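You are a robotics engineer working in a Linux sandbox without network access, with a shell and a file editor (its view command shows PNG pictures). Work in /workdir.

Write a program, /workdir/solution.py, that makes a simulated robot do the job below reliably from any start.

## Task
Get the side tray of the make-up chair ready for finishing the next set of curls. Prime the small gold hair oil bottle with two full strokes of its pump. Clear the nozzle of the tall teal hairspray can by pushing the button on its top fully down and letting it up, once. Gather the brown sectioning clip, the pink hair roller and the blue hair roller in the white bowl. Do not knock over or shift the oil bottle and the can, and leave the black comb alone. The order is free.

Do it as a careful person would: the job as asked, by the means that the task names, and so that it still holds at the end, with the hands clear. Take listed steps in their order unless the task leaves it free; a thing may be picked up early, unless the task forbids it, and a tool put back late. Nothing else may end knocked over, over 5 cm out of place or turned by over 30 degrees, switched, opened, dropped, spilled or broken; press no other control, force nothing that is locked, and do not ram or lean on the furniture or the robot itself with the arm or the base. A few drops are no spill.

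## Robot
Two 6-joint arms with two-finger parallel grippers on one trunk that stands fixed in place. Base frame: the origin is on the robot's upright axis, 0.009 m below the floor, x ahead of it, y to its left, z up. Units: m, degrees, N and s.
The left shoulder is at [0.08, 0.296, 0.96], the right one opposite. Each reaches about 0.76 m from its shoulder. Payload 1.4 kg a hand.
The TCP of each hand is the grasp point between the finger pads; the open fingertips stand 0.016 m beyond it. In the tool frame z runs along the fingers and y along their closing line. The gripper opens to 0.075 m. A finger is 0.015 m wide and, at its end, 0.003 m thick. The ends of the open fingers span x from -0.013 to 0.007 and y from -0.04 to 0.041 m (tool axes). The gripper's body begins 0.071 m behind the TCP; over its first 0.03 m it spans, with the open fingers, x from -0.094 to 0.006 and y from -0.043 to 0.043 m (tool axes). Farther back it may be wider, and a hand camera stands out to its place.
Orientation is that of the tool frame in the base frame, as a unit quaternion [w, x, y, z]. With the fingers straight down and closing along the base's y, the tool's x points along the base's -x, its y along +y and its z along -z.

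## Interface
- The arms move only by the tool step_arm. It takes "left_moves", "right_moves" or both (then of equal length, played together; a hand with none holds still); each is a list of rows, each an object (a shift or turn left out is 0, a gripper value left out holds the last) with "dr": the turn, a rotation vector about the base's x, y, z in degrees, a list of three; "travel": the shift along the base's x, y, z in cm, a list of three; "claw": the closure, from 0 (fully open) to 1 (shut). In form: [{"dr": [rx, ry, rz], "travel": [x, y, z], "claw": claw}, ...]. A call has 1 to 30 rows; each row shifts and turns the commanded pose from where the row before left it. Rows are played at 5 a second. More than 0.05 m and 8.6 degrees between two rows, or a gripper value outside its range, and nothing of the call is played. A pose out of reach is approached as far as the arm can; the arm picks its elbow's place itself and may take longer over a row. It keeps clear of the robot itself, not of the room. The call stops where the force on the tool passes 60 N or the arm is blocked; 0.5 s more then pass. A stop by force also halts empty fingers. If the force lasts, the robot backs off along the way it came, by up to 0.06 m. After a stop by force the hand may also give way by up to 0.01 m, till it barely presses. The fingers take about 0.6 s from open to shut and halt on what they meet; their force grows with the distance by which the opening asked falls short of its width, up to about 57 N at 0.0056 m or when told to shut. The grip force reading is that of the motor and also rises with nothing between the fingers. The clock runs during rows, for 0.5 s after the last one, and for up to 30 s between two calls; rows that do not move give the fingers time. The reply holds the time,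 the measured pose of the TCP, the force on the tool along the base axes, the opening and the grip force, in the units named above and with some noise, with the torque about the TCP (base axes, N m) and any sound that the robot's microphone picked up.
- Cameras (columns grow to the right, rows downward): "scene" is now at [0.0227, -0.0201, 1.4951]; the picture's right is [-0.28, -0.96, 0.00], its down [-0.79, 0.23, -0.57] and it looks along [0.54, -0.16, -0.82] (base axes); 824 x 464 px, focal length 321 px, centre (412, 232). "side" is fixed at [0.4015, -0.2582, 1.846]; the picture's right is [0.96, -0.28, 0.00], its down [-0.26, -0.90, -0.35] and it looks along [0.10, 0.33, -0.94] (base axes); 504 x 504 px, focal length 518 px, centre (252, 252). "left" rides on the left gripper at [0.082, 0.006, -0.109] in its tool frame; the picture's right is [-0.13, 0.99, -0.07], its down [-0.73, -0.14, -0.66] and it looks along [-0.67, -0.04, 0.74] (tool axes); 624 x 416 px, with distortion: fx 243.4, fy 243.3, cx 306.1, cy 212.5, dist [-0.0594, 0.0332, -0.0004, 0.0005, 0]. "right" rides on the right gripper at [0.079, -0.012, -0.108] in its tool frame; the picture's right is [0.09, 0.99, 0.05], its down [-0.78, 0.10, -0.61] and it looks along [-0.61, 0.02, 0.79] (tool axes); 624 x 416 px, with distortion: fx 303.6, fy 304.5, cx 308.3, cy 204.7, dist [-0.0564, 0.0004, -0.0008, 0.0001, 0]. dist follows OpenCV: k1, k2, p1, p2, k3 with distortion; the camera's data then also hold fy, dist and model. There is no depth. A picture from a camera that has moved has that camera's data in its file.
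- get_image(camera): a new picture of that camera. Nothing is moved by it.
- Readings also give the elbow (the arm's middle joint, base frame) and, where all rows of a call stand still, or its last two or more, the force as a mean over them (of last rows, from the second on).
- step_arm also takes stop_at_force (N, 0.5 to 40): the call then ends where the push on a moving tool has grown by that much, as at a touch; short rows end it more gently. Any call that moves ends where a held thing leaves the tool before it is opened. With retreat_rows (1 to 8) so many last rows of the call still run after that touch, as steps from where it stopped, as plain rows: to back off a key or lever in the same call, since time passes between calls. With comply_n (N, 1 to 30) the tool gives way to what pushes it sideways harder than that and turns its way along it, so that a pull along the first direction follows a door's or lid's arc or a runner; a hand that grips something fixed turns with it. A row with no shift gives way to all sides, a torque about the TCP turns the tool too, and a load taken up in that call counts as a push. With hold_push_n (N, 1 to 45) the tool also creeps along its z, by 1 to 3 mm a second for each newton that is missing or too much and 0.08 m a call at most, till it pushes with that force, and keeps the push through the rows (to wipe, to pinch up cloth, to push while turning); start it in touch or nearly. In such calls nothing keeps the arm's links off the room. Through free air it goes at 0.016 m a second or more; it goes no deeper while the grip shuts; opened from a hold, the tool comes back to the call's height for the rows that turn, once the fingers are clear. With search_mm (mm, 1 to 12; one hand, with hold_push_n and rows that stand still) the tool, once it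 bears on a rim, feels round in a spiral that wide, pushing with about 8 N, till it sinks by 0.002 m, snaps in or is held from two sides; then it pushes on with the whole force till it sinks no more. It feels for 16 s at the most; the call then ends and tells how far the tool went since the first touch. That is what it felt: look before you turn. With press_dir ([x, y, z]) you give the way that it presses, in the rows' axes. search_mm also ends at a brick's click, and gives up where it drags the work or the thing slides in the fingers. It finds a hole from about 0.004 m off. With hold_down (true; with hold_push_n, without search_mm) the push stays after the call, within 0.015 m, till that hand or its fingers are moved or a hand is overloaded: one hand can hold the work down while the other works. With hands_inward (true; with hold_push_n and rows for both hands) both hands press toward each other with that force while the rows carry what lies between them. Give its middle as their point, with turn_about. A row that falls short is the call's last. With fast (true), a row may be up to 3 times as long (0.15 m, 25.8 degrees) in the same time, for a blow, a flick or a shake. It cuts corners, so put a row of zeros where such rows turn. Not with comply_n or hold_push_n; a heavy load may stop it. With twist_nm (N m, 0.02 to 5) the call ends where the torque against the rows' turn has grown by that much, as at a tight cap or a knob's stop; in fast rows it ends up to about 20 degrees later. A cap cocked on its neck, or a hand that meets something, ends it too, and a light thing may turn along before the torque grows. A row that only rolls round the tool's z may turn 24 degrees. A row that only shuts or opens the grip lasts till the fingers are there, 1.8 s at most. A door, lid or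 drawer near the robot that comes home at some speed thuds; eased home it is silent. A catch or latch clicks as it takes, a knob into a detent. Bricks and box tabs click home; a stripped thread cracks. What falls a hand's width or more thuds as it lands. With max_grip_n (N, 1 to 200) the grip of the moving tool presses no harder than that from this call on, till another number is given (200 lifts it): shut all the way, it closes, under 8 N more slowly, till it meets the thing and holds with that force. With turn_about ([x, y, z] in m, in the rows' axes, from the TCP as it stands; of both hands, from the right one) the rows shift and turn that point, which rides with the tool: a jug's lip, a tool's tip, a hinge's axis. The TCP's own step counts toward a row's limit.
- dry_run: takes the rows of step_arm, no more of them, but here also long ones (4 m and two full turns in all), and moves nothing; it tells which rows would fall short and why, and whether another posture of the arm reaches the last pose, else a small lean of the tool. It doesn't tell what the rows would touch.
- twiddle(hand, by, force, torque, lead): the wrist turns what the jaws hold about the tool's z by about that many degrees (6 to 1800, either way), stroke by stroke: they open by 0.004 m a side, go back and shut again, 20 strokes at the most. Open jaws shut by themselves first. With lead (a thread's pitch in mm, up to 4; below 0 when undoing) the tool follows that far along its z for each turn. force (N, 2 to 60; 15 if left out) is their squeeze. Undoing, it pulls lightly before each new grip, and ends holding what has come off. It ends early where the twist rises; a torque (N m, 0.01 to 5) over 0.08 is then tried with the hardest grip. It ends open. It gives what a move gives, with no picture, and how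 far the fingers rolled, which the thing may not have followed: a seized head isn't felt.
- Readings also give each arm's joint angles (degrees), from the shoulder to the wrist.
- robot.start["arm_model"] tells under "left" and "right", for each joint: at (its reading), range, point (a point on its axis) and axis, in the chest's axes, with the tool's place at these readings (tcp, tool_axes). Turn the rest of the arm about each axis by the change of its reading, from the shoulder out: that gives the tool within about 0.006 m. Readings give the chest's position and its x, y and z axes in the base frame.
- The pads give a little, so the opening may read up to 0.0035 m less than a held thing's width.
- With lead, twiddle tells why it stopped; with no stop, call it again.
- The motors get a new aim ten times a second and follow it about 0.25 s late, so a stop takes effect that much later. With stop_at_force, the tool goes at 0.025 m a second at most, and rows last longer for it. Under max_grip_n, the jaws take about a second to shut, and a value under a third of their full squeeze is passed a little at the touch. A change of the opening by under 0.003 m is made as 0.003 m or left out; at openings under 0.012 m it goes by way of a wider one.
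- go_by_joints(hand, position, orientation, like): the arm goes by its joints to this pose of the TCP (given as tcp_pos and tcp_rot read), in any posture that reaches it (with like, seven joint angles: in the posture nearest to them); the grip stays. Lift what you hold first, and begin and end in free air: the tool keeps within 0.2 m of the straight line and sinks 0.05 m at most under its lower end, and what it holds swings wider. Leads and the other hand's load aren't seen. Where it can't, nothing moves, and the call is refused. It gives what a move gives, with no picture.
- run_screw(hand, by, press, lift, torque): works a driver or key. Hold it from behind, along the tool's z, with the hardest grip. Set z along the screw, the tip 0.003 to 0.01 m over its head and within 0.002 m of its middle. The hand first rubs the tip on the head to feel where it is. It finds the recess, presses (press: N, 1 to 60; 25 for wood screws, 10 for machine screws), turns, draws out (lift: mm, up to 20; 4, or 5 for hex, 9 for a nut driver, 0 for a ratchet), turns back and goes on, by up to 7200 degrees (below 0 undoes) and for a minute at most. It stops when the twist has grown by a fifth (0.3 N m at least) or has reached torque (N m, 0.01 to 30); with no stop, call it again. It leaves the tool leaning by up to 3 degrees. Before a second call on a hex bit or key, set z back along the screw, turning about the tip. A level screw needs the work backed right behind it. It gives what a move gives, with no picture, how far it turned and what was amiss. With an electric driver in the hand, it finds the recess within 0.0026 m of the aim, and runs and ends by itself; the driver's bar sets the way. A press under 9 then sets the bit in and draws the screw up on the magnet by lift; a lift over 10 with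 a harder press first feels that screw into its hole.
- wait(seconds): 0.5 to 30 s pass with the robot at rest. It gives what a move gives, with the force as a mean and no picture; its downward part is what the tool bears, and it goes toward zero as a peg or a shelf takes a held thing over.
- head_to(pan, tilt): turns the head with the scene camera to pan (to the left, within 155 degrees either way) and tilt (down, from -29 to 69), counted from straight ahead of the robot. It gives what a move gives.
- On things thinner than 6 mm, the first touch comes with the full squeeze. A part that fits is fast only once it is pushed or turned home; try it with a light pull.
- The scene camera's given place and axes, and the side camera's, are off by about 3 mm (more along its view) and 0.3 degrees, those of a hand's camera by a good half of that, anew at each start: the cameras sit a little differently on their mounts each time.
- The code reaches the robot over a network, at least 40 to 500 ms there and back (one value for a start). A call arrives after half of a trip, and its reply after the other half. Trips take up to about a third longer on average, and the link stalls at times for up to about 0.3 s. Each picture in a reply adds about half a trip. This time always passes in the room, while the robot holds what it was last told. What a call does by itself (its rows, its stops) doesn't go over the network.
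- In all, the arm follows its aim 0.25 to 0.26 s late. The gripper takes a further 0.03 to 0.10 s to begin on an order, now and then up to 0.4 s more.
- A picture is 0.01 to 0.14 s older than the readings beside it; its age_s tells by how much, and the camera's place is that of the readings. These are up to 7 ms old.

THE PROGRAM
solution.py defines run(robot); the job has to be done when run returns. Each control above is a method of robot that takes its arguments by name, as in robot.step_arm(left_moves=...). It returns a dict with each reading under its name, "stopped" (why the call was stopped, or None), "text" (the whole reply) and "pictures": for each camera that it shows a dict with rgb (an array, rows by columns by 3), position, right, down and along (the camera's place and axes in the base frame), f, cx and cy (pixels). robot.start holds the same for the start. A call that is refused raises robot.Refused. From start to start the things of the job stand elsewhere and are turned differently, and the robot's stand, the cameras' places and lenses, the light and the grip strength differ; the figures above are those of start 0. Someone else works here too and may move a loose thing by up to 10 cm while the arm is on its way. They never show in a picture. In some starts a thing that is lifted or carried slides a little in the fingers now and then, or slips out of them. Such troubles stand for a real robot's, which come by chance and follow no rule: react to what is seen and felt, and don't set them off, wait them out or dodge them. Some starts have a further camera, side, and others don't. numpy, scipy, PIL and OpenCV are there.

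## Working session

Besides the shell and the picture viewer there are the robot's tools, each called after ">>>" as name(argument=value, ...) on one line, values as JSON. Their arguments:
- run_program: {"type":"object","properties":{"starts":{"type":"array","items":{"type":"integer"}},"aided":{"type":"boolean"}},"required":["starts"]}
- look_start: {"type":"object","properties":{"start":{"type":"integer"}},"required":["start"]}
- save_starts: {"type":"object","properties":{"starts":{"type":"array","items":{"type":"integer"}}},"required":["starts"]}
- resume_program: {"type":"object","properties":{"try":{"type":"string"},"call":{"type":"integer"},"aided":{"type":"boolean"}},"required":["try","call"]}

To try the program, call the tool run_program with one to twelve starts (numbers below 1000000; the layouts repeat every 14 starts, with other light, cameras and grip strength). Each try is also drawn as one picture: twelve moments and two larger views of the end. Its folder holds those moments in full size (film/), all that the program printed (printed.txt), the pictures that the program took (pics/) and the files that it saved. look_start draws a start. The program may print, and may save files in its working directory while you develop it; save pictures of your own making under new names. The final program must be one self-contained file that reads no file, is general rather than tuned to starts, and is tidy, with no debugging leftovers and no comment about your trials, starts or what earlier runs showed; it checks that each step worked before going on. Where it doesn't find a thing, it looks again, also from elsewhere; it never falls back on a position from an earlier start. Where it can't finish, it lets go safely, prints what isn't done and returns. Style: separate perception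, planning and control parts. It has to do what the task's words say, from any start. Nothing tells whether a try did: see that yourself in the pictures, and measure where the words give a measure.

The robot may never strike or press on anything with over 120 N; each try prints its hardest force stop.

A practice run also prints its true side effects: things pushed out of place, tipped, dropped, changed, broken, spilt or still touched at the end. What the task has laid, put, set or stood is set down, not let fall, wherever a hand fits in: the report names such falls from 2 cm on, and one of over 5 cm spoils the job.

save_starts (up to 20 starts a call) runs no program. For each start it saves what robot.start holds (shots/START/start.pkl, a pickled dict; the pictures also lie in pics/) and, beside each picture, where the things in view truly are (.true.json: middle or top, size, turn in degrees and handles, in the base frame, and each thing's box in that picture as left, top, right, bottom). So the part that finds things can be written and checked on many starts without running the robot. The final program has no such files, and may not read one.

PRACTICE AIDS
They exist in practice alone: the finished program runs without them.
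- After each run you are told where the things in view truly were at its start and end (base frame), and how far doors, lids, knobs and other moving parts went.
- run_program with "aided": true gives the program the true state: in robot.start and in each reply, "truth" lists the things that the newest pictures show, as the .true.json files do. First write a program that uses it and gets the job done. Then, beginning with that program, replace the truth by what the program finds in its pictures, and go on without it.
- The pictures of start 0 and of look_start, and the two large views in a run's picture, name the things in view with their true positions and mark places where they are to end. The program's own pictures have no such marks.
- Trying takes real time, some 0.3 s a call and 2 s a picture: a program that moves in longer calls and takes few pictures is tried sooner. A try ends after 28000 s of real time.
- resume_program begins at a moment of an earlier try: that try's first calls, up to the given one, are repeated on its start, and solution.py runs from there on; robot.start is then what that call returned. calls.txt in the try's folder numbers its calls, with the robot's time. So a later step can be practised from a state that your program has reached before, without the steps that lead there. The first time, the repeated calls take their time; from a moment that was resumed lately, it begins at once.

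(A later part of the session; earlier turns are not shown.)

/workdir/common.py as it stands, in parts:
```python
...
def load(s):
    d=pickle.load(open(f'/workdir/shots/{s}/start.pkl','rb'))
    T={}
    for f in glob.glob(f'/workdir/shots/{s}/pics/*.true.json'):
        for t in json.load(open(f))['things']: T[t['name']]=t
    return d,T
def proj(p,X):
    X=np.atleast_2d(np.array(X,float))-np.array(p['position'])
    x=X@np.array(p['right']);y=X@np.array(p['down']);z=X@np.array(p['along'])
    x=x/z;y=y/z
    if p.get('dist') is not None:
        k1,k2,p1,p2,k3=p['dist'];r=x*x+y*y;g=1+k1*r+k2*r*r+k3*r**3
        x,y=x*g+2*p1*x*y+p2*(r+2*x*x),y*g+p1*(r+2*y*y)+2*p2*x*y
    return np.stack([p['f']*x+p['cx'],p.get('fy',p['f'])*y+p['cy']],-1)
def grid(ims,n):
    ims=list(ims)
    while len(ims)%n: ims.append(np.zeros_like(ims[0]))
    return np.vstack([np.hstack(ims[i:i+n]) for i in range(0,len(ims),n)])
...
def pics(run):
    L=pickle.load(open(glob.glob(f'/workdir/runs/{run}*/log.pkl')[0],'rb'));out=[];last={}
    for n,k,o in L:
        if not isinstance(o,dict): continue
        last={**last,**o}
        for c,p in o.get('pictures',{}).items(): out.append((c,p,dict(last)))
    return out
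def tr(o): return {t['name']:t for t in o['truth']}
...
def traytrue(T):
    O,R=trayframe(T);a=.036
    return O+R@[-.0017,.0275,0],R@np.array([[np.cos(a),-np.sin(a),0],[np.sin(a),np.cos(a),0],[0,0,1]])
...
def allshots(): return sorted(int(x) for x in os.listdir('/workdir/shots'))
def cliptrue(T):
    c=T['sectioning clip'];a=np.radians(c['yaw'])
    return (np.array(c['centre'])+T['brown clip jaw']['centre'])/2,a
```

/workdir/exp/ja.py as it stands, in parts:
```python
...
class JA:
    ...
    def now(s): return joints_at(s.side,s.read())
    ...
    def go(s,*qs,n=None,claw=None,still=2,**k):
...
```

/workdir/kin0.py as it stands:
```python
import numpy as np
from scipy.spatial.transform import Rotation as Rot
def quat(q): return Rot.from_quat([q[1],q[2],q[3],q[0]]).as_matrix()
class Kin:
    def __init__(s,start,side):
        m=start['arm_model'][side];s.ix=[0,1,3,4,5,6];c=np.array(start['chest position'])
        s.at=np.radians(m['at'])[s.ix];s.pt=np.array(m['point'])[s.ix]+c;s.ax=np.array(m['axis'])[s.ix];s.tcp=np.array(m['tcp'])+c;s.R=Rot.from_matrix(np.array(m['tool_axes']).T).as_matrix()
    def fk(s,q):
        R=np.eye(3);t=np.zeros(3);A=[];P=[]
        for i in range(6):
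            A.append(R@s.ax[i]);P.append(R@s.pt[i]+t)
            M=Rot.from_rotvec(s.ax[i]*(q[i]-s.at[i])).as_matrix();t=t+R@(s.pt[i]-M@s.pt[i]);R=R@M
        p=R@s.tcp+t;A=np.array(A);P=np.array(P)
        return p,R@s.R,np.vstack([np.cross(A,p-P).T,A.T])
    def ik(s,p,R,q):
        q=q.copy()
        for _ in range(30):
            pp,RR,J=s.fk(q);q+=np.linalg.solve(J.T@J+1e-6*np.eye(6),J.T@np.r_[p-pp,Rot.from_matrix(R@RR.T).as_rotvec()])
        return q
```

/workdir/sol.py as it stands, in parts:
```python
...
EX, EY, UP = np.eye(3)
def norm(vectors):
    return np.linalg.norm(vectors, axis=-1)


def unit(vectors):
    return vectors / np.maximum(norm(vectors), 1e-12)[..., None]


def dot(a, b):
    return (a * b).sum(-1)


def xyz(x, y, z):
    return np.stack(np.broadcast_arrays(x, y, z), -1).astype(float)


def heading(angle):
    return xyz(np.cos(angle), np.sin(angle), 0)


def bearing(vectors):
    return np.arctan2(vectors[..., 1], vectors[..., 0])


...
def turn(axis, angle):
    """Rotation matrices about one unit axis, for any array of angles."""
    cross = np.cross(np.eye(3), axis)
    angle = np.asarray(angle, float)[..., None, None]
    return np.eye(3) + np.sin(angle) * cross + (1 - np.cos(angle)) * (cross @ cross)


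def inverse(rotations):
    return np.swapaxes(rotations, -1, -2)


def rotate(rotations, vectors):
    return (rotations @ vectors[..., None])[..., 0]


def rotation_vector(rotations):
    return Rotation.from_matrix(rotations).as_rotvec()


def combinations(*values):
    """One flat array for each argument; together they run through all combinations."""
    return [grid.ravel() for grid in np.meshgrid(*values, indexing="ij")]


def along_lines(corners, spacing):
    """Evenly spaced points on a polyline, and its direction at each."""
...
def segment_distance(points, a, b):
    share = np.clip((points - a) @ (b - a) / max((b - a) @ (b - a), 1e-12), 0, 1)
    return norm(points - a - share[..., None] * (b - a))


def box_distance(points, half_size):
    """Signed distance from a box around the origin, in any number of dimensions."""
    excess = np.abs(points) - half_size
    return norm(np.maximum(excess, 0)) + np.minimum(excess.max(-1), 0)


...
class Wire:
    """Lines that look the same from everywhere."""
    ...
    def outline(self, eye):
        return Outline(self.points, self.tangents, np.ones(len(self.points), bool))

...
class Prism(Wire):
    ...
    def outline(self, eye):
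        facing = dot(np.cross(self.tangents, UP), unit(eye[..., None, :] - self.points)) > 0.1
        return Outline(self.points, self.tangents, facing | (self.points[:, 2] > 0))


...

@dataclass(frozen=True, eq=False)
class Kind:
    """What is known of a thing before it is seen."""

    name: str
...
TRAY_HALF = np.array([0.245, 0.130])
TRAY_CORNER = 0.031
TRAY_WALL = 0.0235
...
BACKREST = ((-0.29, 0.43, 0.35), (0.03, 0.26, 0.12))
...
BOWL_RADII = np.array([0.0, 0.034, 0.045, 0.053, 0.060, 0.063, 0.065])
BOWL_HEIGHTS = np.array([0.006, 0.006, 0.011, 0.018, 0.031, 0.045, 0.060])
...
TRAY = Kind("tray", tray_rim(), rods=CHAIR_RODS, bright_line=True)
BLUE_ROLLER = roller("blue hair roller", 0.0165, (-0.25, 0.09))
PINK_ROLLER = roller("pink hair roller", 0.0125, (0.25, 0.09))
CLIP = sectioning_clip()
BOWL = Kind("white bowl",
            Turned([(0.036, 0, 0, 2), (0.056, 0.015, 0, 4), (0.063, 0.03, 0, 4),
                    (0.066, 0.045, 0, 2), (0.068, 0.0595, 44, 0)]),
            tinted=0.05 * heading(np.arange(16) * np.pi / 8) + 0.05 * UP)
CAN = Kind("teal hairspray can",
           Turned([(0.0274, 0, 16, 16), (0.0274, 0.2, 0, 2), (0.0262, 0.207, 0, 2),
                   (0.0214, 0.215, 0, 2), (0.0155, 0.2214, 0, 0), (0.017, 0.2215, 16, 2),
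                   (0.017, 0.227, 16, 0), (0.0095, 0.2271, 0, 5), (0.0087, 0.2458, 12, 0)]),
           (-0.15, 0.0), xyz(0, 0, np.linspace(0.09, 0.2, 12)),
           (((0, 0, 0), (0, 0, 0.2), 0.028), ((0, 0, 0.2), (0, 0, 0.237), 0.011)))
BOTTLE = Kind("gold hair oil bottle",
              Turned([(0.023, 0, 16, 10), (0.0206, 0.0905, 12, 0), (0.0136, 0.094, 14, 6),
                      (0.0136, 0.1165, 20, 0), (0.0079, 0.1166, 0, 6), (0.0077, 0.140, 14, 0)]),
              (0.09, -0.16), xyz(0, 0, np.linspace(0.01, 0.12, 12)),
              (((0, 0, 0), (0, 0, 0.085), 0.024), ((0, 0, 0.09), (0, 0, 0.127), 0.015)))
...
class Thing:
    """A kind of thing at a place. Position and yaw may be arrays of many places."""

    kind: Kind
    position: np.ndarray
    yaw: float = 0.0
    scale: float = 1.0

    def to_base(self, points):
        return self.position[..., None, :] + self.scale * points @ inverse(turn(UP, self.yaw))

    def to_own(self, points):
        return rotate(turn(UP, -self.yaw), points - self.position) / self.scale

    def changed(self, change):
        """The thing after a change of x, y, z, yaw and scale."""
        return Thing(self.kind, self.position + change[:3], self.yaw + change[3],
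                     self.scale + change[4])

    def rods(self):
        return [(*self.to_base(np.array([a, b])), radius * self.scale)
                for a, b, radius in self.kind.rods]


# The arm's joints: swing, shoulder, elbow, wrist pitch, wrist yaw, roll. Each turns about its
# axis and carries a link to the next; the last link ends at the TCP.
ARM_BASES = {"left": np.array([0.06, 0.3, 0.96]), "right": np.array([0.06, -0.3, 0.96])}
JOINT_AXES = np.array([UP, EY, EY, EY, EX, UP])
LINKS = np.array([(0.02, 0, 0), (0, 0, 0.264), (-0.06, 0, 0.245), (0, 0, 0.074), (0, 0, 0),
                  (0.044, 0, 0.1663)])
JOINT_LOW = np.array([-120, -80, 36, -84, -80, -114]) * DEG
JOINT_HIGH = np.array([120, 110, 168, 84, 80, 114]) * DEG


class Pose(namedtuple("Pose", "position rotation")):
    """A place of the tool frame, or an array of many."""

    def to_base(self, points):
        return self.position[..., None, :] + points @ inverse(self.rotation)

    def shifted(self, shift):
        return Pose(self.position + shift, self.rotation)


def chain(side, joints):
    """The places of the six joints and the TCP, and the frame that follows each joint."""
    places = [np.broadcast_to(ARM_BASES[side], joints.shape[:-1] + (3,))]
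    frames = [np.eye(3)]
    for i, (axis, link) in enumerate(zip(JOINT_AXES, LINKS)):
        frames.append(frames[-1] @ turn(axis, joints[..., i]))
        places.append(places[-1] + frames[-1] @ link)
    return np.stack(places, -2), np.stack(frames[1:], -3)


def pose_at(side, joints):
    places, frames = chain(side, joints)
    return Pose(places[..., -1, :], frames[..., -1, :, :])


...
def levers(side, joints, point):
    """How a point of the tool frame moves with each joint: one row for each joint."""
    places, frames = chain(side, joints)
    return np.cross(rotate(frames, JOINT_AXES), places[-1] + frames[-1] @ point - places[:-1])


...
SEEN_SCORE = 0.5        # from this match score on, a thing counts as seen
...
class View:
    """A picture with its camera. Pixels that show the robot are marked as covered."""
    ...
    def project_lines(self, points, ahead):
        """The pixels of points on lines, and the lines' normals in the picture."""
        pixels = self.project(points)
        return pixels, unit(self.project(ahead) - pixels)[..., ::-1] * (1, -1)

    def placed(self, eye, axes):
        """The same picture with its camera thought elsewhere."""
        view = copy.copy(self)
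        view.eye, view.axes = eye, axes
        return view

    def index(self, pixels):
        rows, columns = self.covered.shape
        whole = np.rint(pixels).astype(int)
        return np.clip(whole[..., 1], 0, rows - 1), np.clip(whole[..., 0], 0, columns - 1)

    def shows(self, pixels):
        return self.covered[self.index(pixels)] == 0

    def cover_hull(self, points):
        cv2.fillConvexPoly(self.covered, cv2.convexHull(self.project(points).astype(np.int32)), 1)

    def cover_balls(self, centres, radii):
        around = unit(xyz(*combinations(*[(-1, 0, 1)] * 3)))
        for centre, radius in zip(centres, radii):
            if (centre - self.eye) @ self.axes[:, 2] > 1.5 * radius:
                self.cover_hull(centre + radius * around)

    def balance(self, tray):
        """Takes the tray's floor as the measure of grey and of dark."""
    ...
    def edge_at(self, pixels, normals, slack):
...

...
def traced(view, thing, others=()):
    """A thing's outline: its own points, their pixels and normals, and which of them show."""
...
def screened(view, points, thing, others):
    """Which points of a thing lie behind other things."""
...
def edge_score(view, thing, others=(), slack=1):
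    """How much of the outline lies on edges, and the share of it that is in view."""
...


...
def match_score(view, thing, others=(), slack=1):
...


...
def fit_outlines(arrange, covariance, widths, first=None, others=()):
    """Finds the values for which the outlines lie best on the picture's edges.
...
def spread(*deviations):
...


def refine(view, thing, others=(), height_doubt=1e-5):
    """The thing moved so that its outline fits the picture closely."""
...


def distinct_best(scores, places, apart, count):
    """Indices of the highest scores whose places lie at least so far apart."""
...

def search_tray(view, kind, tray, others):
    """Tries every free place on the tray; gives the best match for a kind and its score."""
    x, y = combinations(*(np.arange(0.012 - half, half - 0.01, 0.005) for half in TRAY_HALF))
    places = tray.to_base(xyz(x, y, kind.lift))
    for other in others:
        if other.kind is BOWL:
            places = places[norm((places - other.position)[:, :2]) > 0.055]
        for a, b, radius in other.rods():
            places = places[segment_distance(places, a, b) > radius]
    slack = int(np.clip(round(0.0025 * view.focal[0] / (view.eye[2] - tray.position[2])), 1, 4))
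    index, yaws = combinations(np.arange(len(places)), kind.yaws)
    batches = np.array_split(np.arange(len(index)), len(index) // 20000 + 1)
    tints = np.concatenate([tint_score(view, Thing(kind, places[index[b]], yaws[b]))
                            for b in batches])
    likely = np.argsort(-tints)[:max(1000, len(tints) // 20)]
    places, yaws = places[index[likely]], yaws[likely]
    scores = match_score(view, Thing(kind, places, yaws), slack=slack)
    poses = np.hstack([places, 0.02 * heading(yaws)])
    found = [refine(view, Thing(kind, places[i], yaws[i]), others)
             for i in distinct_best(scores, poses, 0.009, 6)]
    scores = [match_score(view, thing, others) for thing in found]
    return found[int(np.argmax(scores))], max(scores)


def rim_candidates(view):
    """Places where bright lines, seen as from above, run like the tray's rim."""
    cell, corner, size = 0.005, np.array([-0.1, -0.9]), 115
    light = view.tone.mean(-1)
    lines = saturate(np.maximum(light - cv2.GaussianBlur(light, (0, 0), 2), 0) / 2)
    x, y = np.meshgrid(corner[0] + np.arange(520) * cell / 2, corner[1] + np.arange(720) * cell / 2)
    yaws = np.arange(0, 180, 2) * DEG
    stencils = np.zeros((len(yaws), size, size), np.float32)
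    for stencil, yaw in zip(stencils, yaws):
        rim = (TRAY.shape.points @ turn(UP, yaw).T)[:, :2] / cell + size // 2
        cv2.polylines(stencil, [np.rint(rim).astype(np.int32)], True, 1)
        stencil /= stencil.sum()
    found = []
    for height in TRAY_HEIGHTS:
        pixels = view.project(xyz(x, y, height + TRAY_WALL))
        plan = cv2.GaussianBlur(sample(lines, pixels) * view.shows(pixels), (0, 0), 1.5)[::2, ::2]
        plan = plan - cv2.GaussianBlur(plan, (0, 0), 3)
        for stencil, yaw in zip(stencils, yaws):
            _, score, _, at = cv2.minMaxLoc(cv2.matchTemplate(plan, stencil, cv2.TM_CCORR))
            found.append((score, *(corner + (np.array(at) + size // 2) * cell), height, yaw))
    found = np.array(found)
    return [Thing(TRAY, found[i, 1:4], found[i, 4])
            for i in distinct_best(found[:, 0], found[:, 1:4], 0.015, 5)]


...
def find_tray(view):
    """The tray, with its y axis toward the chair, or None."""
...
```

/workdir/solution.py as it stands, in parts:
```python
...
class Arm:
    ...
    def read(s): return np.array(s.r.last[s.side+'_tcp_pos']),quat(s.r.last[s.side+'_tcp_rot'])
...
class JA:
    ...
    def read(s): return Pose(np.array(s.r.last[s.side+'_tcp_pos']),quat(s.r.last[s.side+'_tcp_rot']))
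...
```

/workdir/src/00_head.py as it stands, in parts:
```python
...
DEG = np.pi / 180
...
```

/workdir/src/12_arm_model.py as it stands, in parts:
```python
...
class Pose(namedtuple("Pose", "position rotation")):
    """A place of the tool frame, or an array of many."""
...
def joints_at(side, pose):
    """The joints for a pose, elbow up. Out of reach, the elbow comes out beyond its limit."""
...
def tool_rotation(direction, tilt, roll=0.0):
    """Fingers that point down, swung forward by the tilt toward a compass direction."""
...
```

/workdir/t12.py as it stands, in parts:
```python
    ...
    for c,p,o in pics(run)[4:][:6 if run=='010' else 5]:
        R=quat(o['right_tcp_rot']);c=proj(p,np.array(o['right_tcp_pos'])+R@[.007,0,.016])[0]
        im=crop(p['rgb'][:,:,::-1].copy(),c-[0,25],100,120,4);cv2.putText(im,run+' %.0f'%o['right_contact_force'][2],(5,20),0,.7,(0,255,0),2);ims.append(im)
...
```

View /workdir/v/a.png

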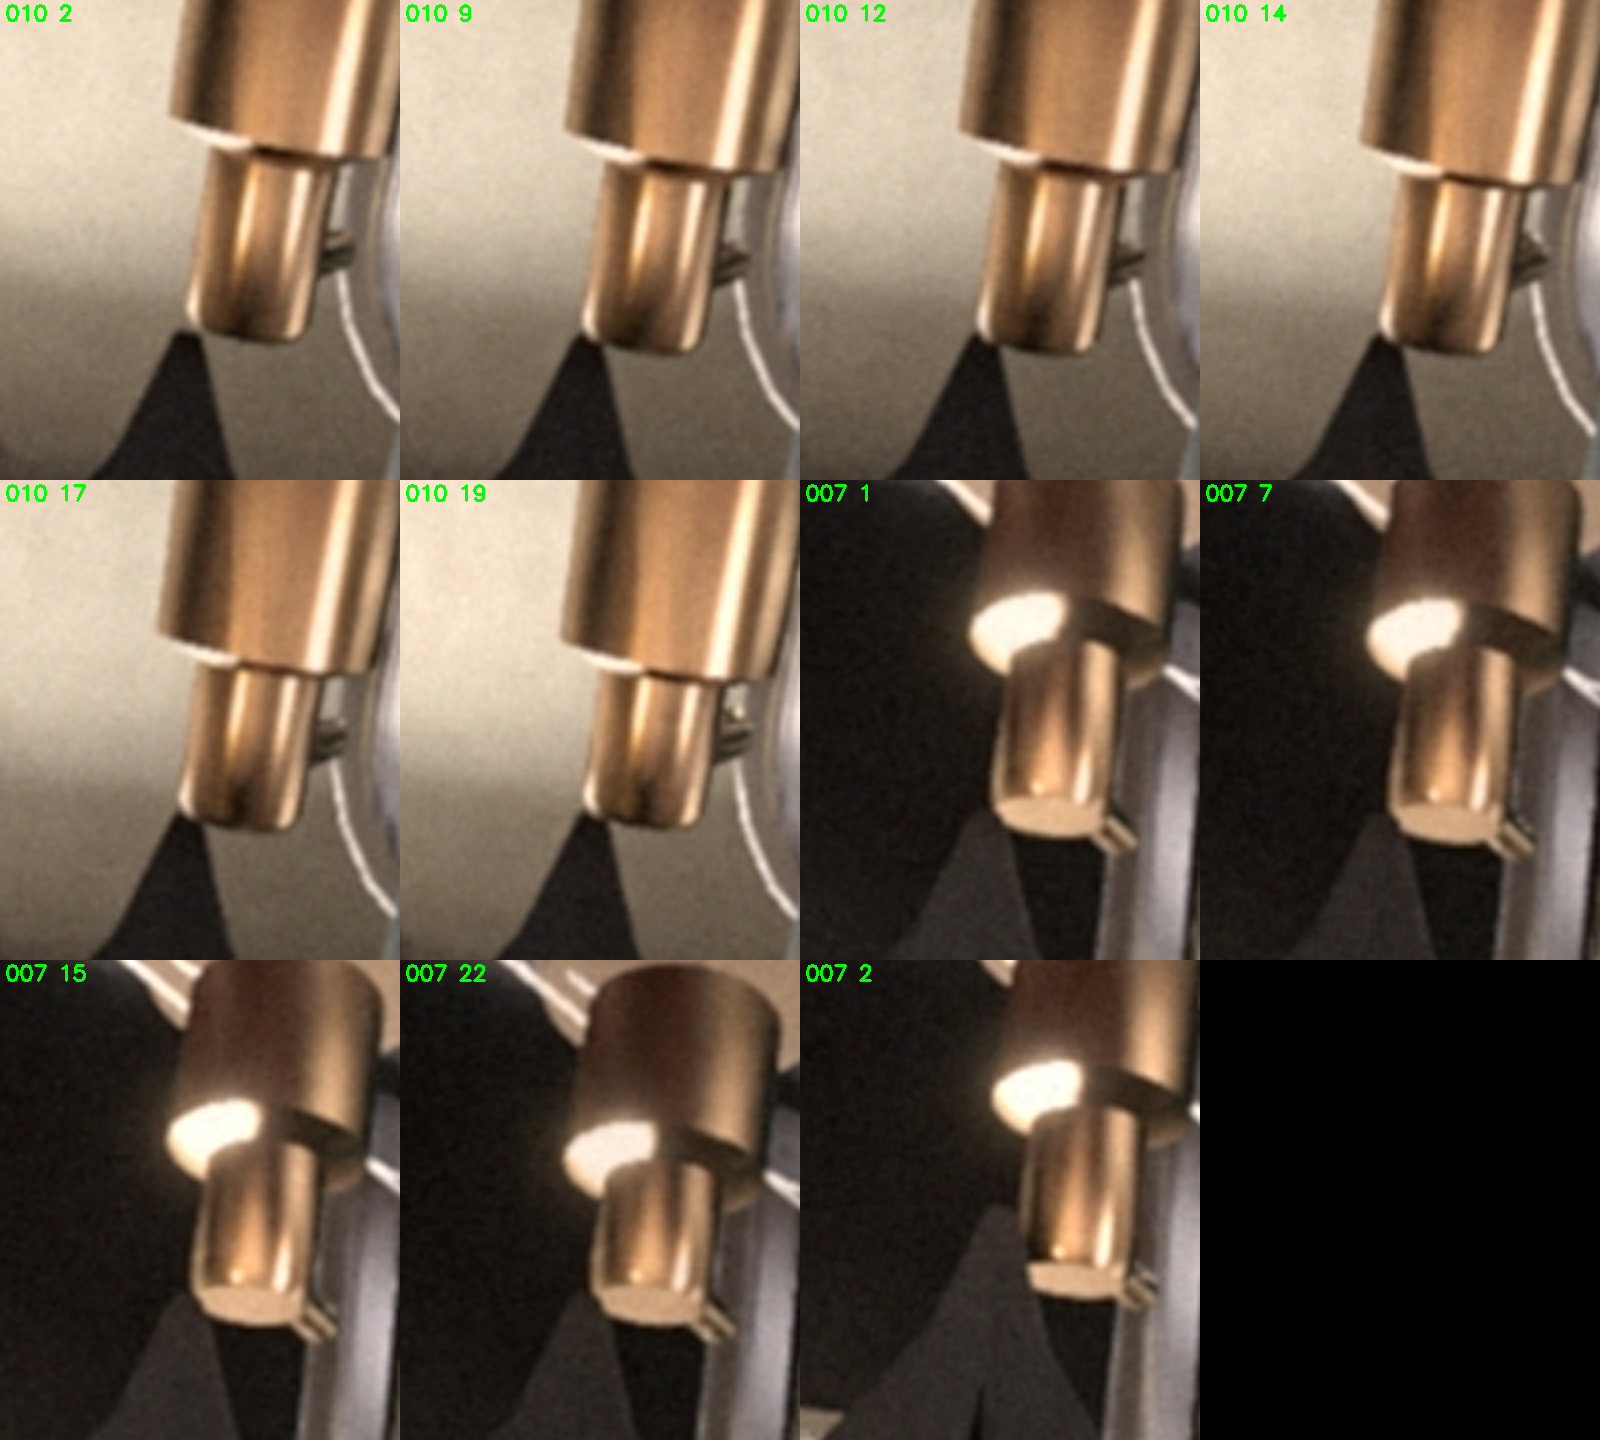

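View /workdir/v/b.png

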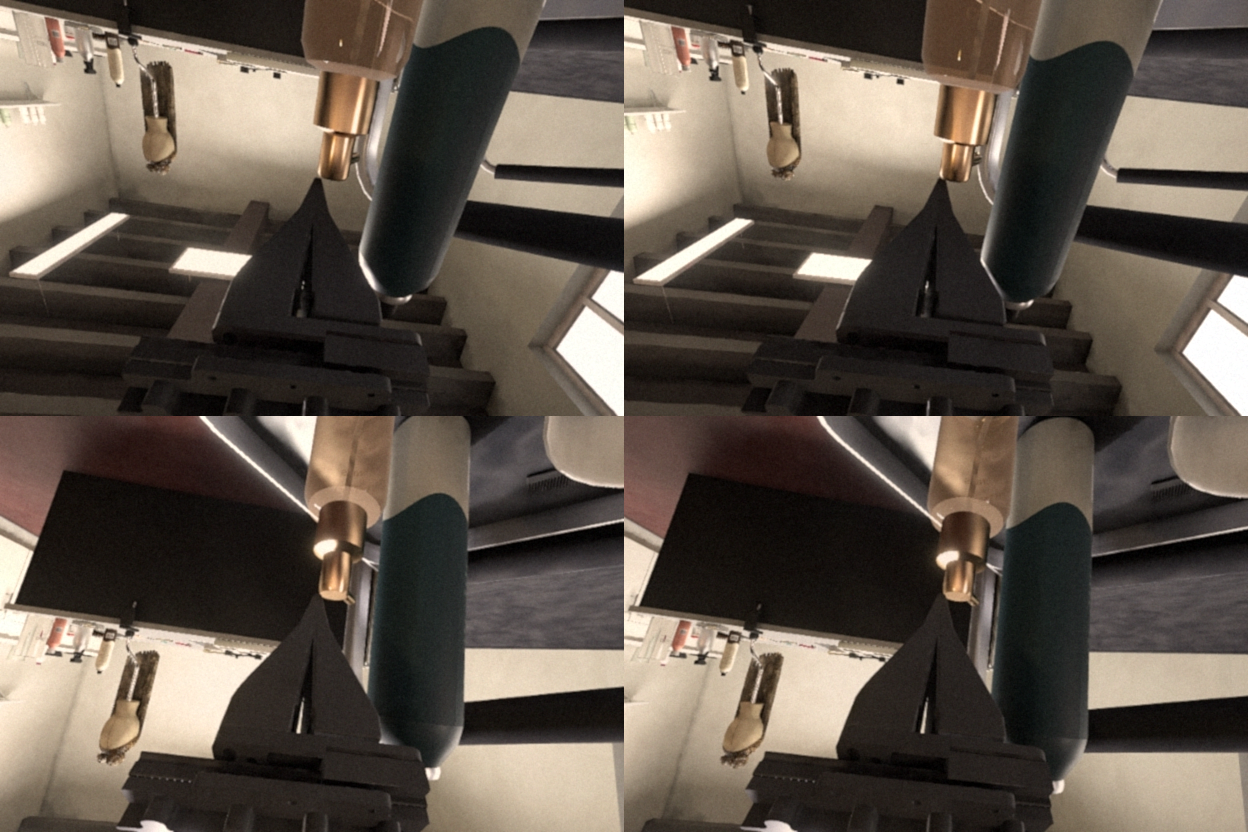

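```bash
cd /workdir && cat > exp/e9.py <<'EOF'
def main(r):
    a=JA(r,'right');b=JA(r,'left')
    b.go(joints_at('left',Pose(np.array([.29,.33,1.03]),tool_rotation(0.1,20*DEG))))
    r.head_to(pan=-35,tilt=45)
    for tilt,roll,claw in ((50,0,1),(100,0,1),(100,90,1),(100,-90,0),(100,0,0)):
        o=a.go(joints_at('right',Pose(np.array([.42,-.15,1.15 if tilt==50 else 1.28]),tool_rotation(.4,tilt*DEG,roll*DEG))),claw=claw,still=5);r.get_image(camera='scene');r.get_image(camera='side');r.get_image(camera='right')
        print(o['stopped'],(a.q-a.now())/DEG)
EOF
cat src/00_head.py src/12_arm_model.py exp/base.py exp/ja.py exp/e9.py > solution.py; python -c "
from common import *
for s in allshots():
  d,T=load(s);O,R=traytrue(T) if 'teal hairspray button' in T else (0,0)
  c=T['sectioning clip'];print(s,c['tilt'],c['size'][1:],((cliptrue(T)[0]-O)@R).round(3)[:2],round((c['yaw']-np.degrees(np.arctan2(R[1,0],R[0,0])))%360),end=' | ')
print()
for n,t in T.items(): print(n,((t['centre']-O)@R).round(3),t.get('yaw',0)-np.degrees(np.arctan2(R[1,0],R[0,0])))
"
```

```text
0 1 [0.014, 0.013] [-0.119  0.026] 129 | 1 1 [0.014, 0.013] [-0.145  0.053] 181 | 2 1 [0.014, 0.013] [-0.122  0.06 ] 177 | 3 1 [0.014, 0.013] [-0.146  0.051] 154 | 4 1 [0.014, 0.013] [-0.143  0.033] 188 | 5 1 [0.014, 0.013] [-0.127  0.014] 11 | 6 1 [0.014, 0.013] [-0.138  0.039] 306 | 7 1 [0.014, 0.013] [-0.127  0.024] 309 | 8 1 [0.014, 0.013] [-0.104  0.019] 26 | 9 1 [0.014, 0.013] [-0.144  0.051] 323 | 10 1 [0.014, 0.013] [-0.136  0.044] 354 | 11 1 [0.014, 0.013] [-0.148  0.03 ] 309 | 12 1 [0.014, 0.013] [-0.148  0.046] 335 | 13 1 [0.014, 0.013] [-0.116  0.038] 340 | 14 1 [0.014, 0.013] [-0.119  0.026] 129 | 15 1 [0.014, 0.013] [-0.145  0.053] 181 | 16 1 [0.014, 0.013] [-0.122  0.06 ] 177 | 17 1 [0.014, 0.013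] [-0.146  0.051] 154 | 18 1 [0.014, 0.013] [-0.143  0.033] 188 | 19 1 [0.014, 0.013] [-0.127  0.014] 11 | 20 1 [0.014, 0.013] [-0.138  0.039] 306 | 21 1 [0.014, 0.013] [-0.127  0.024] 309 | 22 1 [0.014, 0.013] [-0.104  0.019] 26 | 23 1 [0.014, 0.013] [-0.144  0.051] 323 | 24 1 [0.014, 0.013] [-0.136  0.044] 354 | 25 1 [0.014, 0.013] [-0.148  0.03 ] 309 | 26 1 [0.014, 0.013] [-0.148  0.046] 335 | 27 1 [0.014, 0.013] [-0.116  0.038] 340 | 28 1 [0.014, 0.013] [-0.119  0.026] 129 | 29 1 [0.014, 0.013] [-0.145  0.053] 181 | 30 1 [0.014, 0.013] [-0.122  0.06 ] 177 | 31 1 [0.014, 0.013] [-0.146  0.051] 154 | 32 1 [0.014, 0.013] [-0.143  0.033] 188 | 33 1 [0.014, 0.013] [-0.127  0.014] 11 | 34 1 [0.014, 0.013] [-0.138  0.039] 306 | 35 1 [0.014, 0.013] [-0.127  0.024] 309 | 36 1 [0.014, 0.013] [-0.104  0.019] 26 | 37 1 [0.014, 0.013] [-0.144  0.051] 323 | 38 1 [0.014, 0.013] [-0.136  0.044] 354 | 39 1 [0.014, 0.013] [-0.148  0.03 ] 309 | 100 1 [0.014, 0.013] [-0.122  0.06 ] 177 | 101 1 [0.014, 0.013] [-0.146  0.051] 154 | 102 1 [0.014, 0.013] [-0.143  0.033] 188 | 103 1 [0.014, 0.013] [-0.127  0.014] 11 | 104 1 [0.014, 0.013] [-0.138  0.039] 306 | 105 1 [0.014, 0.013] [-0.127  0.024] 309 | 106 1 [0.014, 0.013] [-0.104  0.019] 26 | 5007 1 [0.014, 0.013] [-0.144  0.051] 323 | 5008 1 [0.014, 0.013] [-0.136  0.044] 354 | 5009 1 [0.014, 0.013] [-0.148  0.03 ] 309 | 5010 1 [0.014, 0.013] [-0.148  0.046] 335 | 5011 1 [0.014, 0.013] [-0.116  0.038] 340 | 5012 1 [0.014, 0.013] [-0.119  0.026] 129 | 5013 1 [0.014, 0.013] [-0.145  0.053] 181 | 900001 1 [0.014, 0.013] [-0.148  0.03 ] 309 | 900002 1 [0.014, 0.013] [-0.148  0.046] 335 | 900003 1 [0.014, 0.013] [-0.116  0.038] 340 | 900004 1 [0.014, 0.013] [-0.119  0.026] 129 | 900005 1 [0.014, 0.013] [-0.145  0.053] 181 | 900006 1 [0.014, 0.013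] [-0.122  0.06 ] 177 | 
oil pump [ 0.156 -0.057  0.13 ] 40.443830443889254
teal hairspray button [0.134 0.004 0.237] 40.443830443889254
sectioning clip [-0.122  0.055  0.007] 177.44383044388925
tint bowl [ 0.001 -0.028  0.031] 136.44383044388925
small hair roller [-0.11  -0.058  0.014] 136.44383044388925
medium hair roller [-0.19  -0.048  0.018] 136.44383044388925
brown clip jaw [-0.122  0.066  0.007] 40.443830443889254
tail comb [-0.028  0.092  0.002] 176.44383044388925
hair oil bottle [ 0.156 -0.059  0.059] 166.44383044388925
firm hold hairspray can [0.134 0.004 0.114] 108.44383044388925
```

>>> run_program(starts=[10], aided=true)

```text
start 10: the program ran to its end; ended at 46 s after 23 calls; force stops 0; side effects: none; picture: runs/013_start10/film.png
truly, at the start (base frame, m): oil pump middle [0.596, -0.218, 0.906], slid to -0.0 (shut 0.0, open 0.007); teal hairspray button middle [0.617, -0.157, 1.013], slid to -0.0 (shut 0.0, open 0.003); sectioning clip middle [0.437, 0.048, 0.783], turned -45.0 degrees; tint bowl middle [0.494, -0.098, 0.806], turned 97.0 degrees; small hair roller middle [0.389, -0.051, 0.79], turned 97.0 degrees; medium hair roller middle [0.334, 0.007, 0.793], turned 97.0 degrees; hair oil bottle middle [0.594, -0.22, 0.835], turned 127.0 degrees; firm hold hairspray can middle [0.617, -0.157, 0.89], turned 69.0 degrees; tail comb middle [0.547, 0.014, 0.778], turned 137.0 degrees; brown clip jaw middle [0.43, 0.04, 0.783], turned to -0.0 degrees (shut 0.0, open 32.0)
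truly, at the end (base frame, m): oil pump middle [0.596, -0.218, 0.906], slid to -0.0 (shut 0.0, open 0.007); teal hairspray button middle [0.617, -0.157, 1.013], slid to -0.0 (shut 0.0, open 0.003); sectioning clip middle [0.437, 0.048, 0.783], turned -45.0 degrees; tint bowl middle [0.494, -0.098, 0.806], turned 97.0 degrees; small hair roller middle [0.389, -0.051, 0.79], turned 97.0 degrees; medium hair roller middle [0.334, 0.007, 0.793], turned 97.0 degrees; brown clip jaw middle [0.43, 0.04, 0.783], turned to -0.0 degrees (shut 0.0, open 32.0)
truly, parts that move: oil pump slides from 0 (shut) to 7 (open) mm: -0 at the start, -0 to -0 on the way, -0 at the end; teal hairspray button slides from 0 (shut) to 3 (open) mm: -0 at the start, -0 to -0 on the way, -0 at the end; brown clip jaw turns from 0 (shut) to 32 (open) degrees: -0 at the start, -0 to -0 on the way, -0 at the end
```

```bash
cd /workdir && cat > t13.py <<'EOF'
from common import *
from sol import *
from kin0 import quat
OFF=np.array([.6,-3.0,3.7,-3.6,1.7,0.8])*DEG
ims=[]
for c,p,o in pics('013')[4:]:
    if c=='right': continue
    P=Pose(np.array(o['right_tcp_pos']),quat(o['right_tcp_rot']));P=pose_at('right',joints_at('right',P)+OFF)
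    m=P.to_base(np.array([[-.02,0,-.1]]))[0];eye=(np.array(p['position'])-m)@P.rotation
    u,v=np.meshgrid(np.arange(-.15,.15,.00075),np.arange(.05,-.28,-.00075))
    side=abs(eye[1])>abs(eye[0])
    X=xyz(u,0,v) if side else xyz(-.044,u,v)
    q=proj(p,P.to_base(X.reshape(-1,3))).reshape(*u.shape,2).astype(np.float32)
    im=cv2.remap(p['rgb'][:,:,::-1],q,None,cv2.INTER_CUBIC);im=((im/255.)**.6*255).astype(np.uint8)
    for a in np.arange(-.15,.15,.05):
        for b in np.arange(0,-.28,-.05): cv2.circle(im,(round((a+.15)/.00075),round((.05-b)/.00075)),2,(0,255,0) if abs(a)+abs(b)>.001 else (0,0,255),-1)
    cv2.putText(im,f"{c} {'xz' if side else 'yz'} {unit(eye).round(1)}",(5,15),0,.5,(0,255,255),1);ims.append(im)
cv2.imwrite('v/a.png',grid(ims,4))
EOF
python t13.py
```

```text
(no output)
```

View /workdir/v/a.png

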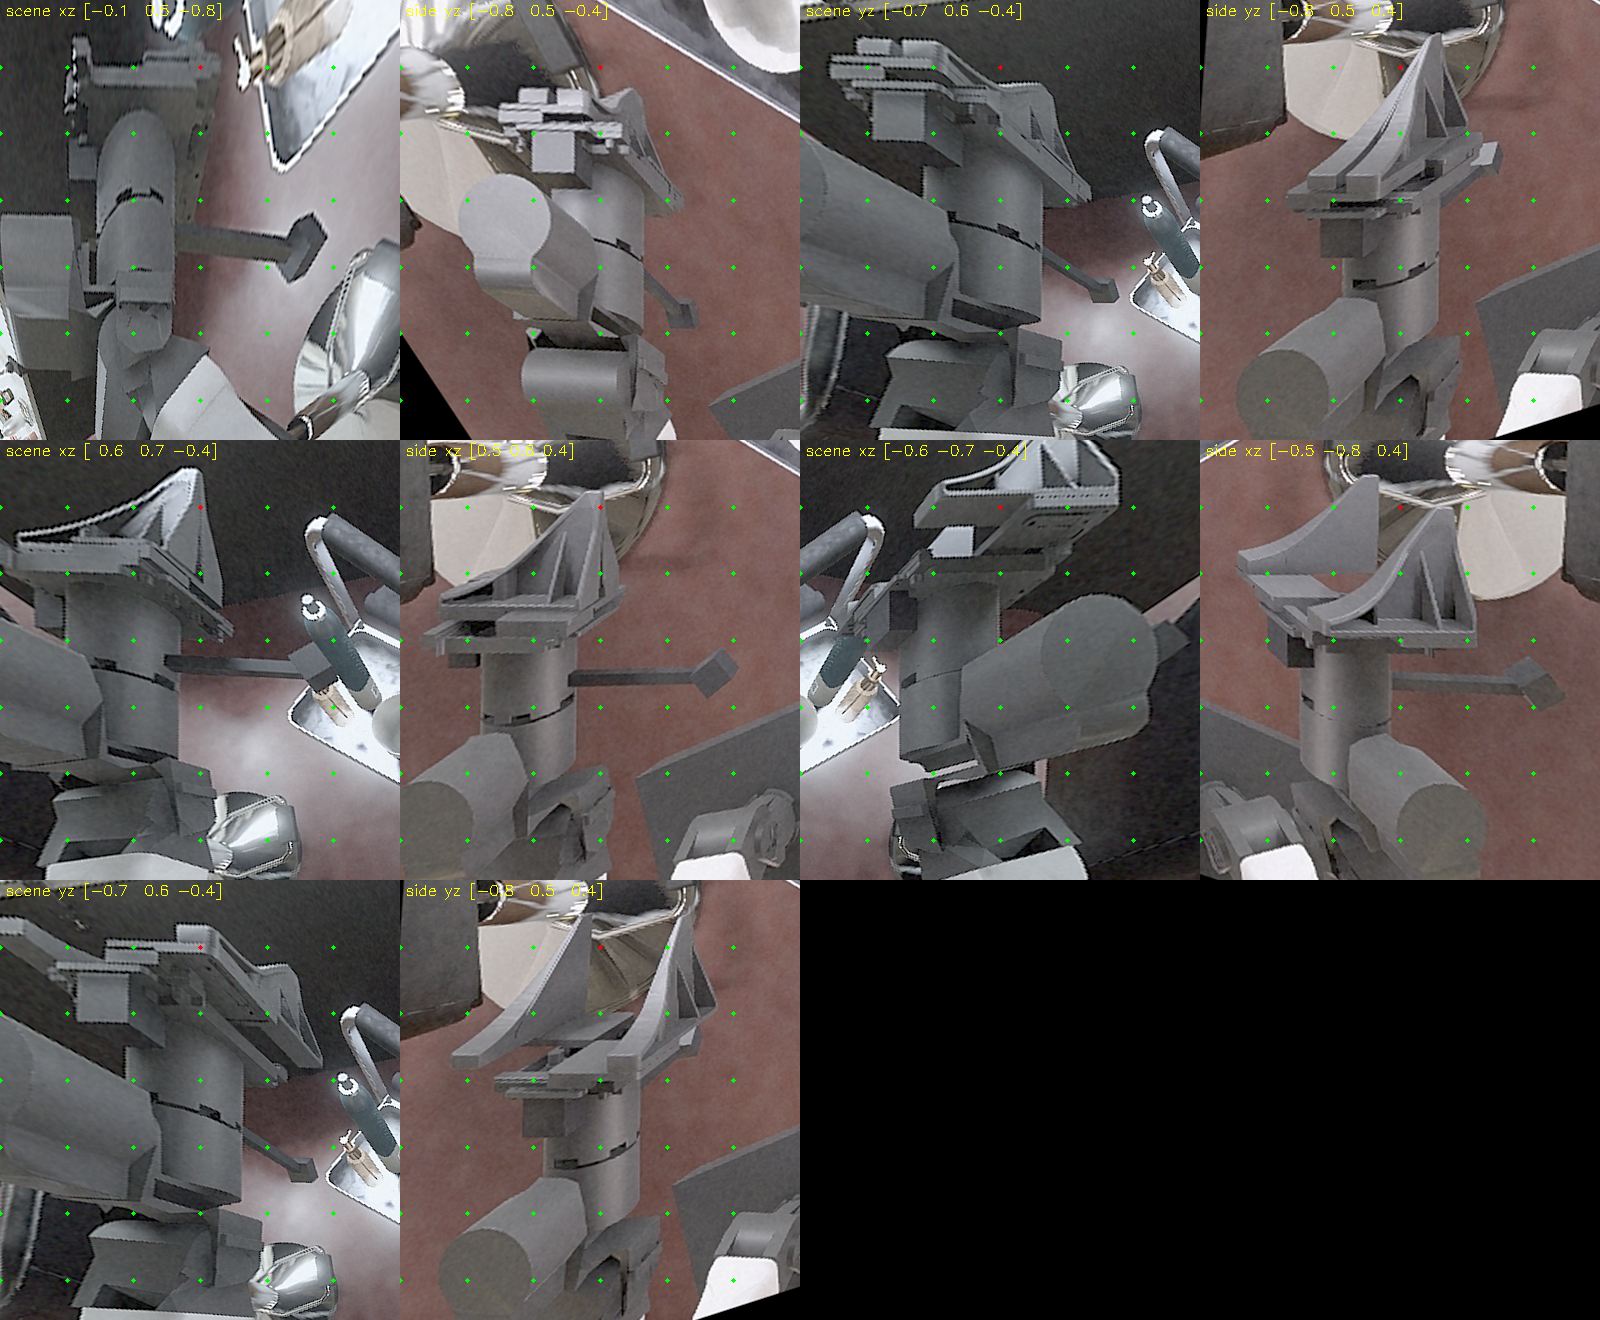

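```bash
cd /workdir && python - <<'EOF'
import re
s=open('src/12_arm_model.py').read()
s+='''def beads(corners, radius, spacing):
    """Balls along a polyline, as rows of x, y, z and radius."""
    centres = np.vstack([corners[0], along_lines(corners, spacing)[0]])
    return np.column_stack([centres, np.full(len(centres), radius)])


FULL_OPENING = 0.075
# A finger's parts are given for the one on the tool's +y side, with the gripper shut.
FINGER_END = xyz(*combinations([-0.005, 0.0062], [0, 0.003], [0.016]))
FINGER_EDGE = np.array([(0, 0.0294, -0.045), (0.004, 0.0093, -0.0084), (0.0062, 0.003, 0.016),
                        (0.0062, 0, 0.016), (-0.0049, 0, 0.016), (-0.0408, 0, -0.035)])
FINGER_HULL = np.array([(0.007, -0.001, 0.018), (0.007, 0.005, 0.018), (-0.01, -0.001, 0.016),
                        (-0.06, -0.001, -0.05), (-0.06, 0.034, -0.055), (0, 0.033, -0.043),
                        (0, 0.035, -0.075)])
PALM_HULL = xyz(*combinations([-0.05, 0.002], [-0.06, 0.06], [-0.058, -0.12]))
FINGER_BALLS = np.vstack([
    beads([(0.004, 0.001, 0.014), (0.002, 0.007, -0.008), (-0.002, 0.028, -0.046)], 0.0025, 0.008),
    beads([(-0.004, 0.001, 0.013), (-0.038, 0.005, -0.036), (-0.07, 0.008, -0.058)], 0.004, 0.012),
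    beads([(-0.022, 0.01, -0.025), (-0.022, 0.024, -0.055)], 0.005, 0.012),
    beads([(-0.005, 0.024, -0.056), (-0.005, 0.024, -0.068), (-0.1, 0.018, -0.07)], 0.009, 0.016)])
PALM_BALLS = np.vstack([
    beads([(-0.006, 0.038, -0.085), (-0.088, 0.036, -0.085), (-0.088, -0.036, -0.085),
           (-0.006, -0.038, -0.085), (-0.006, 0.038, -0.085)], 0.015, 0.02),
    beads([(-0.044, 0, -0.115), (-0.044, 0, -0.19)], 0.038, 0.03),
    beads([(0.01, 0, -0.118), (0.06, 0, -0.118)], 0.015, 0.025),
    (0.089, 0, -0.118, 0.028)])
LINK_BALLS = {1: beads([(0, 0, 0.264), (0, 0, 0.05)], 0.055, 0.06),
              2: beads([(-0.06, 0, 0), (-0.06, 0, 0.245)], 0.05, 0.05),
              3: beads([(-0.08, 0, 0.065), (-0.06, 0, 0.01), (0, 0, 0), (0, 0, 0.07)], 0.046, 0.04)}
NO_LOAD = np.empty((0, 4))


def both_fingers(rows, opening):
    """A finger's points or balls at this opening, and those of the other finger."""
    one, other = rows.copy(), rows.copy()
    one[:, 1] += opening / 2
    other[:, 1] = -one[:, 1]
    return one, other


def arm_balls(side, joints, opening, load=NO_LOAD):
    """Centres and radii of balls that stand for the arm, the hand and what it holds."""
    places, frames = chain(side, joints)
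    hand = np.vstack([*both_fingers(FINGER_BALLS, opening), PALM_BALLS, load])
    groups = {**LINK_BALLS, 5: hand + (*LINKS[5], 0)}
    centres = [Pose(places[..., link, :], frames[..., link, :, :]).to_base(balls[:, :3])
               for link, balls in groups.items()]
    return np.concatenate(centres, -2), np.vstack(list(groups.values()))[:, 3]


'''
s=s.replace('''    def shifted(self, shift):
        return Pose(self.position + shift, self.rotation)
''','''    def to_own(self, points):
        return (points - self.position[..., None, :]) @ self.rotation

    def shifted(self, shift):
        return Pose(self.position + shift, self.rotation)

    def carrying(self, other):
        """The pose of something that has the other pose within this frame."""
        return Pose(self.position + rotate(self.rotation, other.position),
                    self.rotation @ other.rotation)

    def inverted(self):
        return Pose(-rotate(inverse(self.rotation), self.position), inverse(self.rotation))

    def pick(self, index):
        return Pose(self.position[index], self.rotation[index])
''').replace('"""A place of the tool frame, or an array of many."""','"""The place and the turn of a frame, or an array of many."""')
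i=s.index('class Pose');j=s.index('def chain')
pose=s[i:j];s=s[:i]+s[j:]
open('src/12_arm_model.py','w').write(s)
h=open('src/00_head.py').read()
open('src/00_head.py','w').write(h+pose)

s=open('src/10_shapes.py').read()
s=s.replace('''

@dataclass(frozen=True, eq=False)
class Thing:''','''STANDING = (CAN, BOTTLE, BOWL)
LOOSE = (BLUE_ROLLER, PINK_ROLLER, CLIP)


@dataclass(frozen=True)
class Plunger:
    """The part on top of a bottle or can that is pushed down."""

    name: str
    kind: Kind
    top: float          # its height at rest
    stroke: float
    strokes: int        # how many the task asks for
    tilt: float         # the tool's tilt that suits it best
    force_step: float   # N by which the push grows between two looks
    most_force: float


PUMP = Plunger("oil pump", BOTTLE, top=0.140, stroke=0.007, strokes=2, tilt=15 * DEG,
               force_step=4.0, most_force=46.0)
BUTTON = Plunger("hairspray button", CAN, top=0.2458, stroke=0.003, strokes=1, tilt=70 * DEG,
                 force_step=3.5, most_force=16.0)


@dataclass(frozen=True, eq=False)
class Thing:''')
open('src/10_shapes.py','w').write(s)

s=open('src/20_vision.py').read()
i=s.index('def search_tray');j=s.index('def rim_candidates')
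s=s[:i]+'''def free_places(kind, tray, others):
    """The places on the tray, and in the bowl, where a thing of this kind could be."""
    x, y = combinations(*(np.arange(0.01 - half, half - 0.008, 0.005) for half in TRAY_HALF))
    places = tray.to_base(xyz(x, y, kind.lift))
    for other in others:
        if other.kind is BOWL:
            radii = norm((places - other.position)[:, :2])
            inside = places[(radii < 0.035) & (kind in LOOSE)]
            places = np.vstack([places[radii > 0.055], inside + 0.008 * UP, inside + 0.025 * UP])
    for a, b, radius in (rod for other in others for rod in other.rods()):
        places = places[segment_distance(places, a, b) > radius]
    return places


def search_tray(view, kind, tray, others):
    """Tries every free place; gives the best match for a kind and its score."""
    places = free_places(kind, tray, others)
    slack = int(np.clip(round(0.0025 * view.focal[0] / (view.eye[2] - tray.position[2])), 1, 4))
    index, yaws = combinations(np.arange(len(places)), kind.yaws)
    places, rest = places[index], view.without([t for t in others if t.kind is not BOWL])
    batches = np.array_split(np.arange(len(index)), len(index) // 5000 + 1)
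    scores = np.concatenate([match_score(rest, Thing(kind, places[b], yaws[b]), slack=slack)
                             for b in batches])
    poses = np.hstack([places, 0.02 * heading(yaws)])
    raised = places[:, 2] > tray.position[2] + kind.lift + 0.002
    found = [refine(view, Thing(kind, places[i], yaws[i]), others, 0.006 if raised[i] else 1e-5)
             for i in distinct_best(scores, poses, 0.009, 8)]
    scores = [match_score(view, thing, others) for thing in found]
    return found[int(np.argmax(scores))], max(scores)


'''+s[j:]
s=s.replace('''    def index(self, pixels):''','''    def without(self, things):
        """The same picture with these things covered."""
        view = copy.copy(self)
        view.covered = self.covered.copy()
        for thing in things:
            view.cover_hull(thing.to_base(thing.kind.shape.outline(thing.to_own(self.eye)).points))
        return view

    def index(self, pixels):''')
open('src/20_vision.py','w').write(s)
EOF
cat > src/25_scene.py <<'EOF'
class Scene:
    """Where the tray and the things on it were last seen, and how surely.

    A thing is missing if it has not been found yet or is no longer where it was.
    """

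    def __init__(self, tray):
        self.tray = tray
        self.things, self.doubts = {}, {TRAY: spread(*[1e-5] * 5)}
        self.missing = set(STANDING + LOOSE)

    def others(self, *kinds):
        return [thing for kind, thing in self.things.items() if kind not in kinds]

    def in_bowl(self, kind):
        if kind not in LOOSE or kind not in self.things or BOWL not in self.things:
            return False
        offset = self.things[kind].position - self.things[BOWL].position
        return norm(offset[:2]) < 0.045 and offset[2] < BOWL_HEIGHTS[-1] + 0.005

    def note(self, thing):
        """Enters a thing that was newly found or put down. A bowl takes its contents along."""
        if thing.kind is BOWL:
            for kind in filter(self.in_bowl, LOOSE):
                shift = thing.position - self.things[BOWL].position
                self.things[kind] = self.things[kind].changed(np.append(shift, (0, 0)))
        self.things[thing.kind] = thing
        height_doubt = 0.005 if self.in_bowl(thing.kind) else 1e-5
        self.doubts[thing.kind] = spread(0.004, 0.004, height_doubt, 0.12, 0.015)
        self.missing.discard(thing.kind)

    def search(self, view):
        """Looks for the missing things in a picture; gives the kinds that were found."""
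        view.balance(self.tray)
        wanted = [kind for kind in STANDING + LOOSE if kind in self.missing]
        for kind in wanted:
            thing, score = search_tray(view, kind, self.tray, self.others(*self.missing))
            if score >= SEEN_SCORE:
                self.note(thing)
        return set(wanted) - self.missing

    def confirm(self, view, fitted, doubts):
        """Takes over the fitted things that the picture bears out; gives their kinds."""
        seen = set()
        for thing, doubt in zip(fitted, doubts):
            score, share = edge_score(view, thing, fitted, slack=2)
            if score >= SEEN_SCORE:
                self.things[thing.kind] = thing
                self.doubts[thing.kind] = doubt + spread(0.0015, 0.0015, 0, 0.04, 0)
                self.missing.discard(thing.kind)
                seen.add(thing.kind)
            elif share > 0.5 and score < 0.8 * SEEN_SCORE and not self.in_bowl(thing.kind):
                self.missing.add(thing.kind)
        return seen


class HandEye:
    """Learns from a hand's pictures how far the hand is from where its joints read.

    The error is an offset of each of the six joints and a shift of the whole arm.
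    """

    def __init__(self, side, pose, opening, picture):
        self.side = side
        self.joints = joints_at(side, pose)
        self.error = np.zeros(9)
        # The joints' offsets are of some degrees, yet the TCP is off by far less than that implies.
        arms = levers(side, self.joints, np.zeros(3))
        offsets = np.linalg.inv(np.eye(6) / (3 * DEG) ** 2 + arms @ arms.T / 0.009 ** 2)
        self.covariance = block_diag(offsets, spread(0.004, 0.004, 0.006))
        self.located = False
        view = View(picture)
        self.given_mount = pose.inverted().carrying(Pose(view.eye, view.axes))
        self.mount = self.fitted_mount(view, opening)

    def fitted_mount(self, view, opening):
        """The camera's place on the hand, shifted till the fingers show where they should."""
        lines = [along_lines(edge, 0.003) for edge in both_fingers(FINGER_EDGE, opening)]
        fingers = Thing(Kind("fingers", Wire(*map(np.vstack, zip(*lines)))), np.zeros(3))
        fit = fit_outlines(lambda shift: (view.placed(*self.given_mount.shifted(shift)), [fingers]),
                           spread(0.0015, 0.0015, 0.0015), (3, 2, 1.4, 1))
        return self.given_mount.shifted(fit.values)

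    def true_pose(self, joints, change=0.0):
        error = self.error + change
        return pose_at(self.side, joints + error[..., :6]).shifted(error[..., 6:])

    def joints_for(self, pose):
        """The joint readings at which the hand truly has this pose."""
        return joints_at(self.side, pose.shifted(-self.error[6:])) - self.error[:6]

    def balls(self, joints, opening, load=NO_LOAD):
        centres, radii = arm_balls(self.side, joints + self.error[:6], opening, load)
        return centres + self.error[6:], radii

    def camera(self, change=0.0):
        return self.true_pose(self.joints, change).carrying(self.mount)

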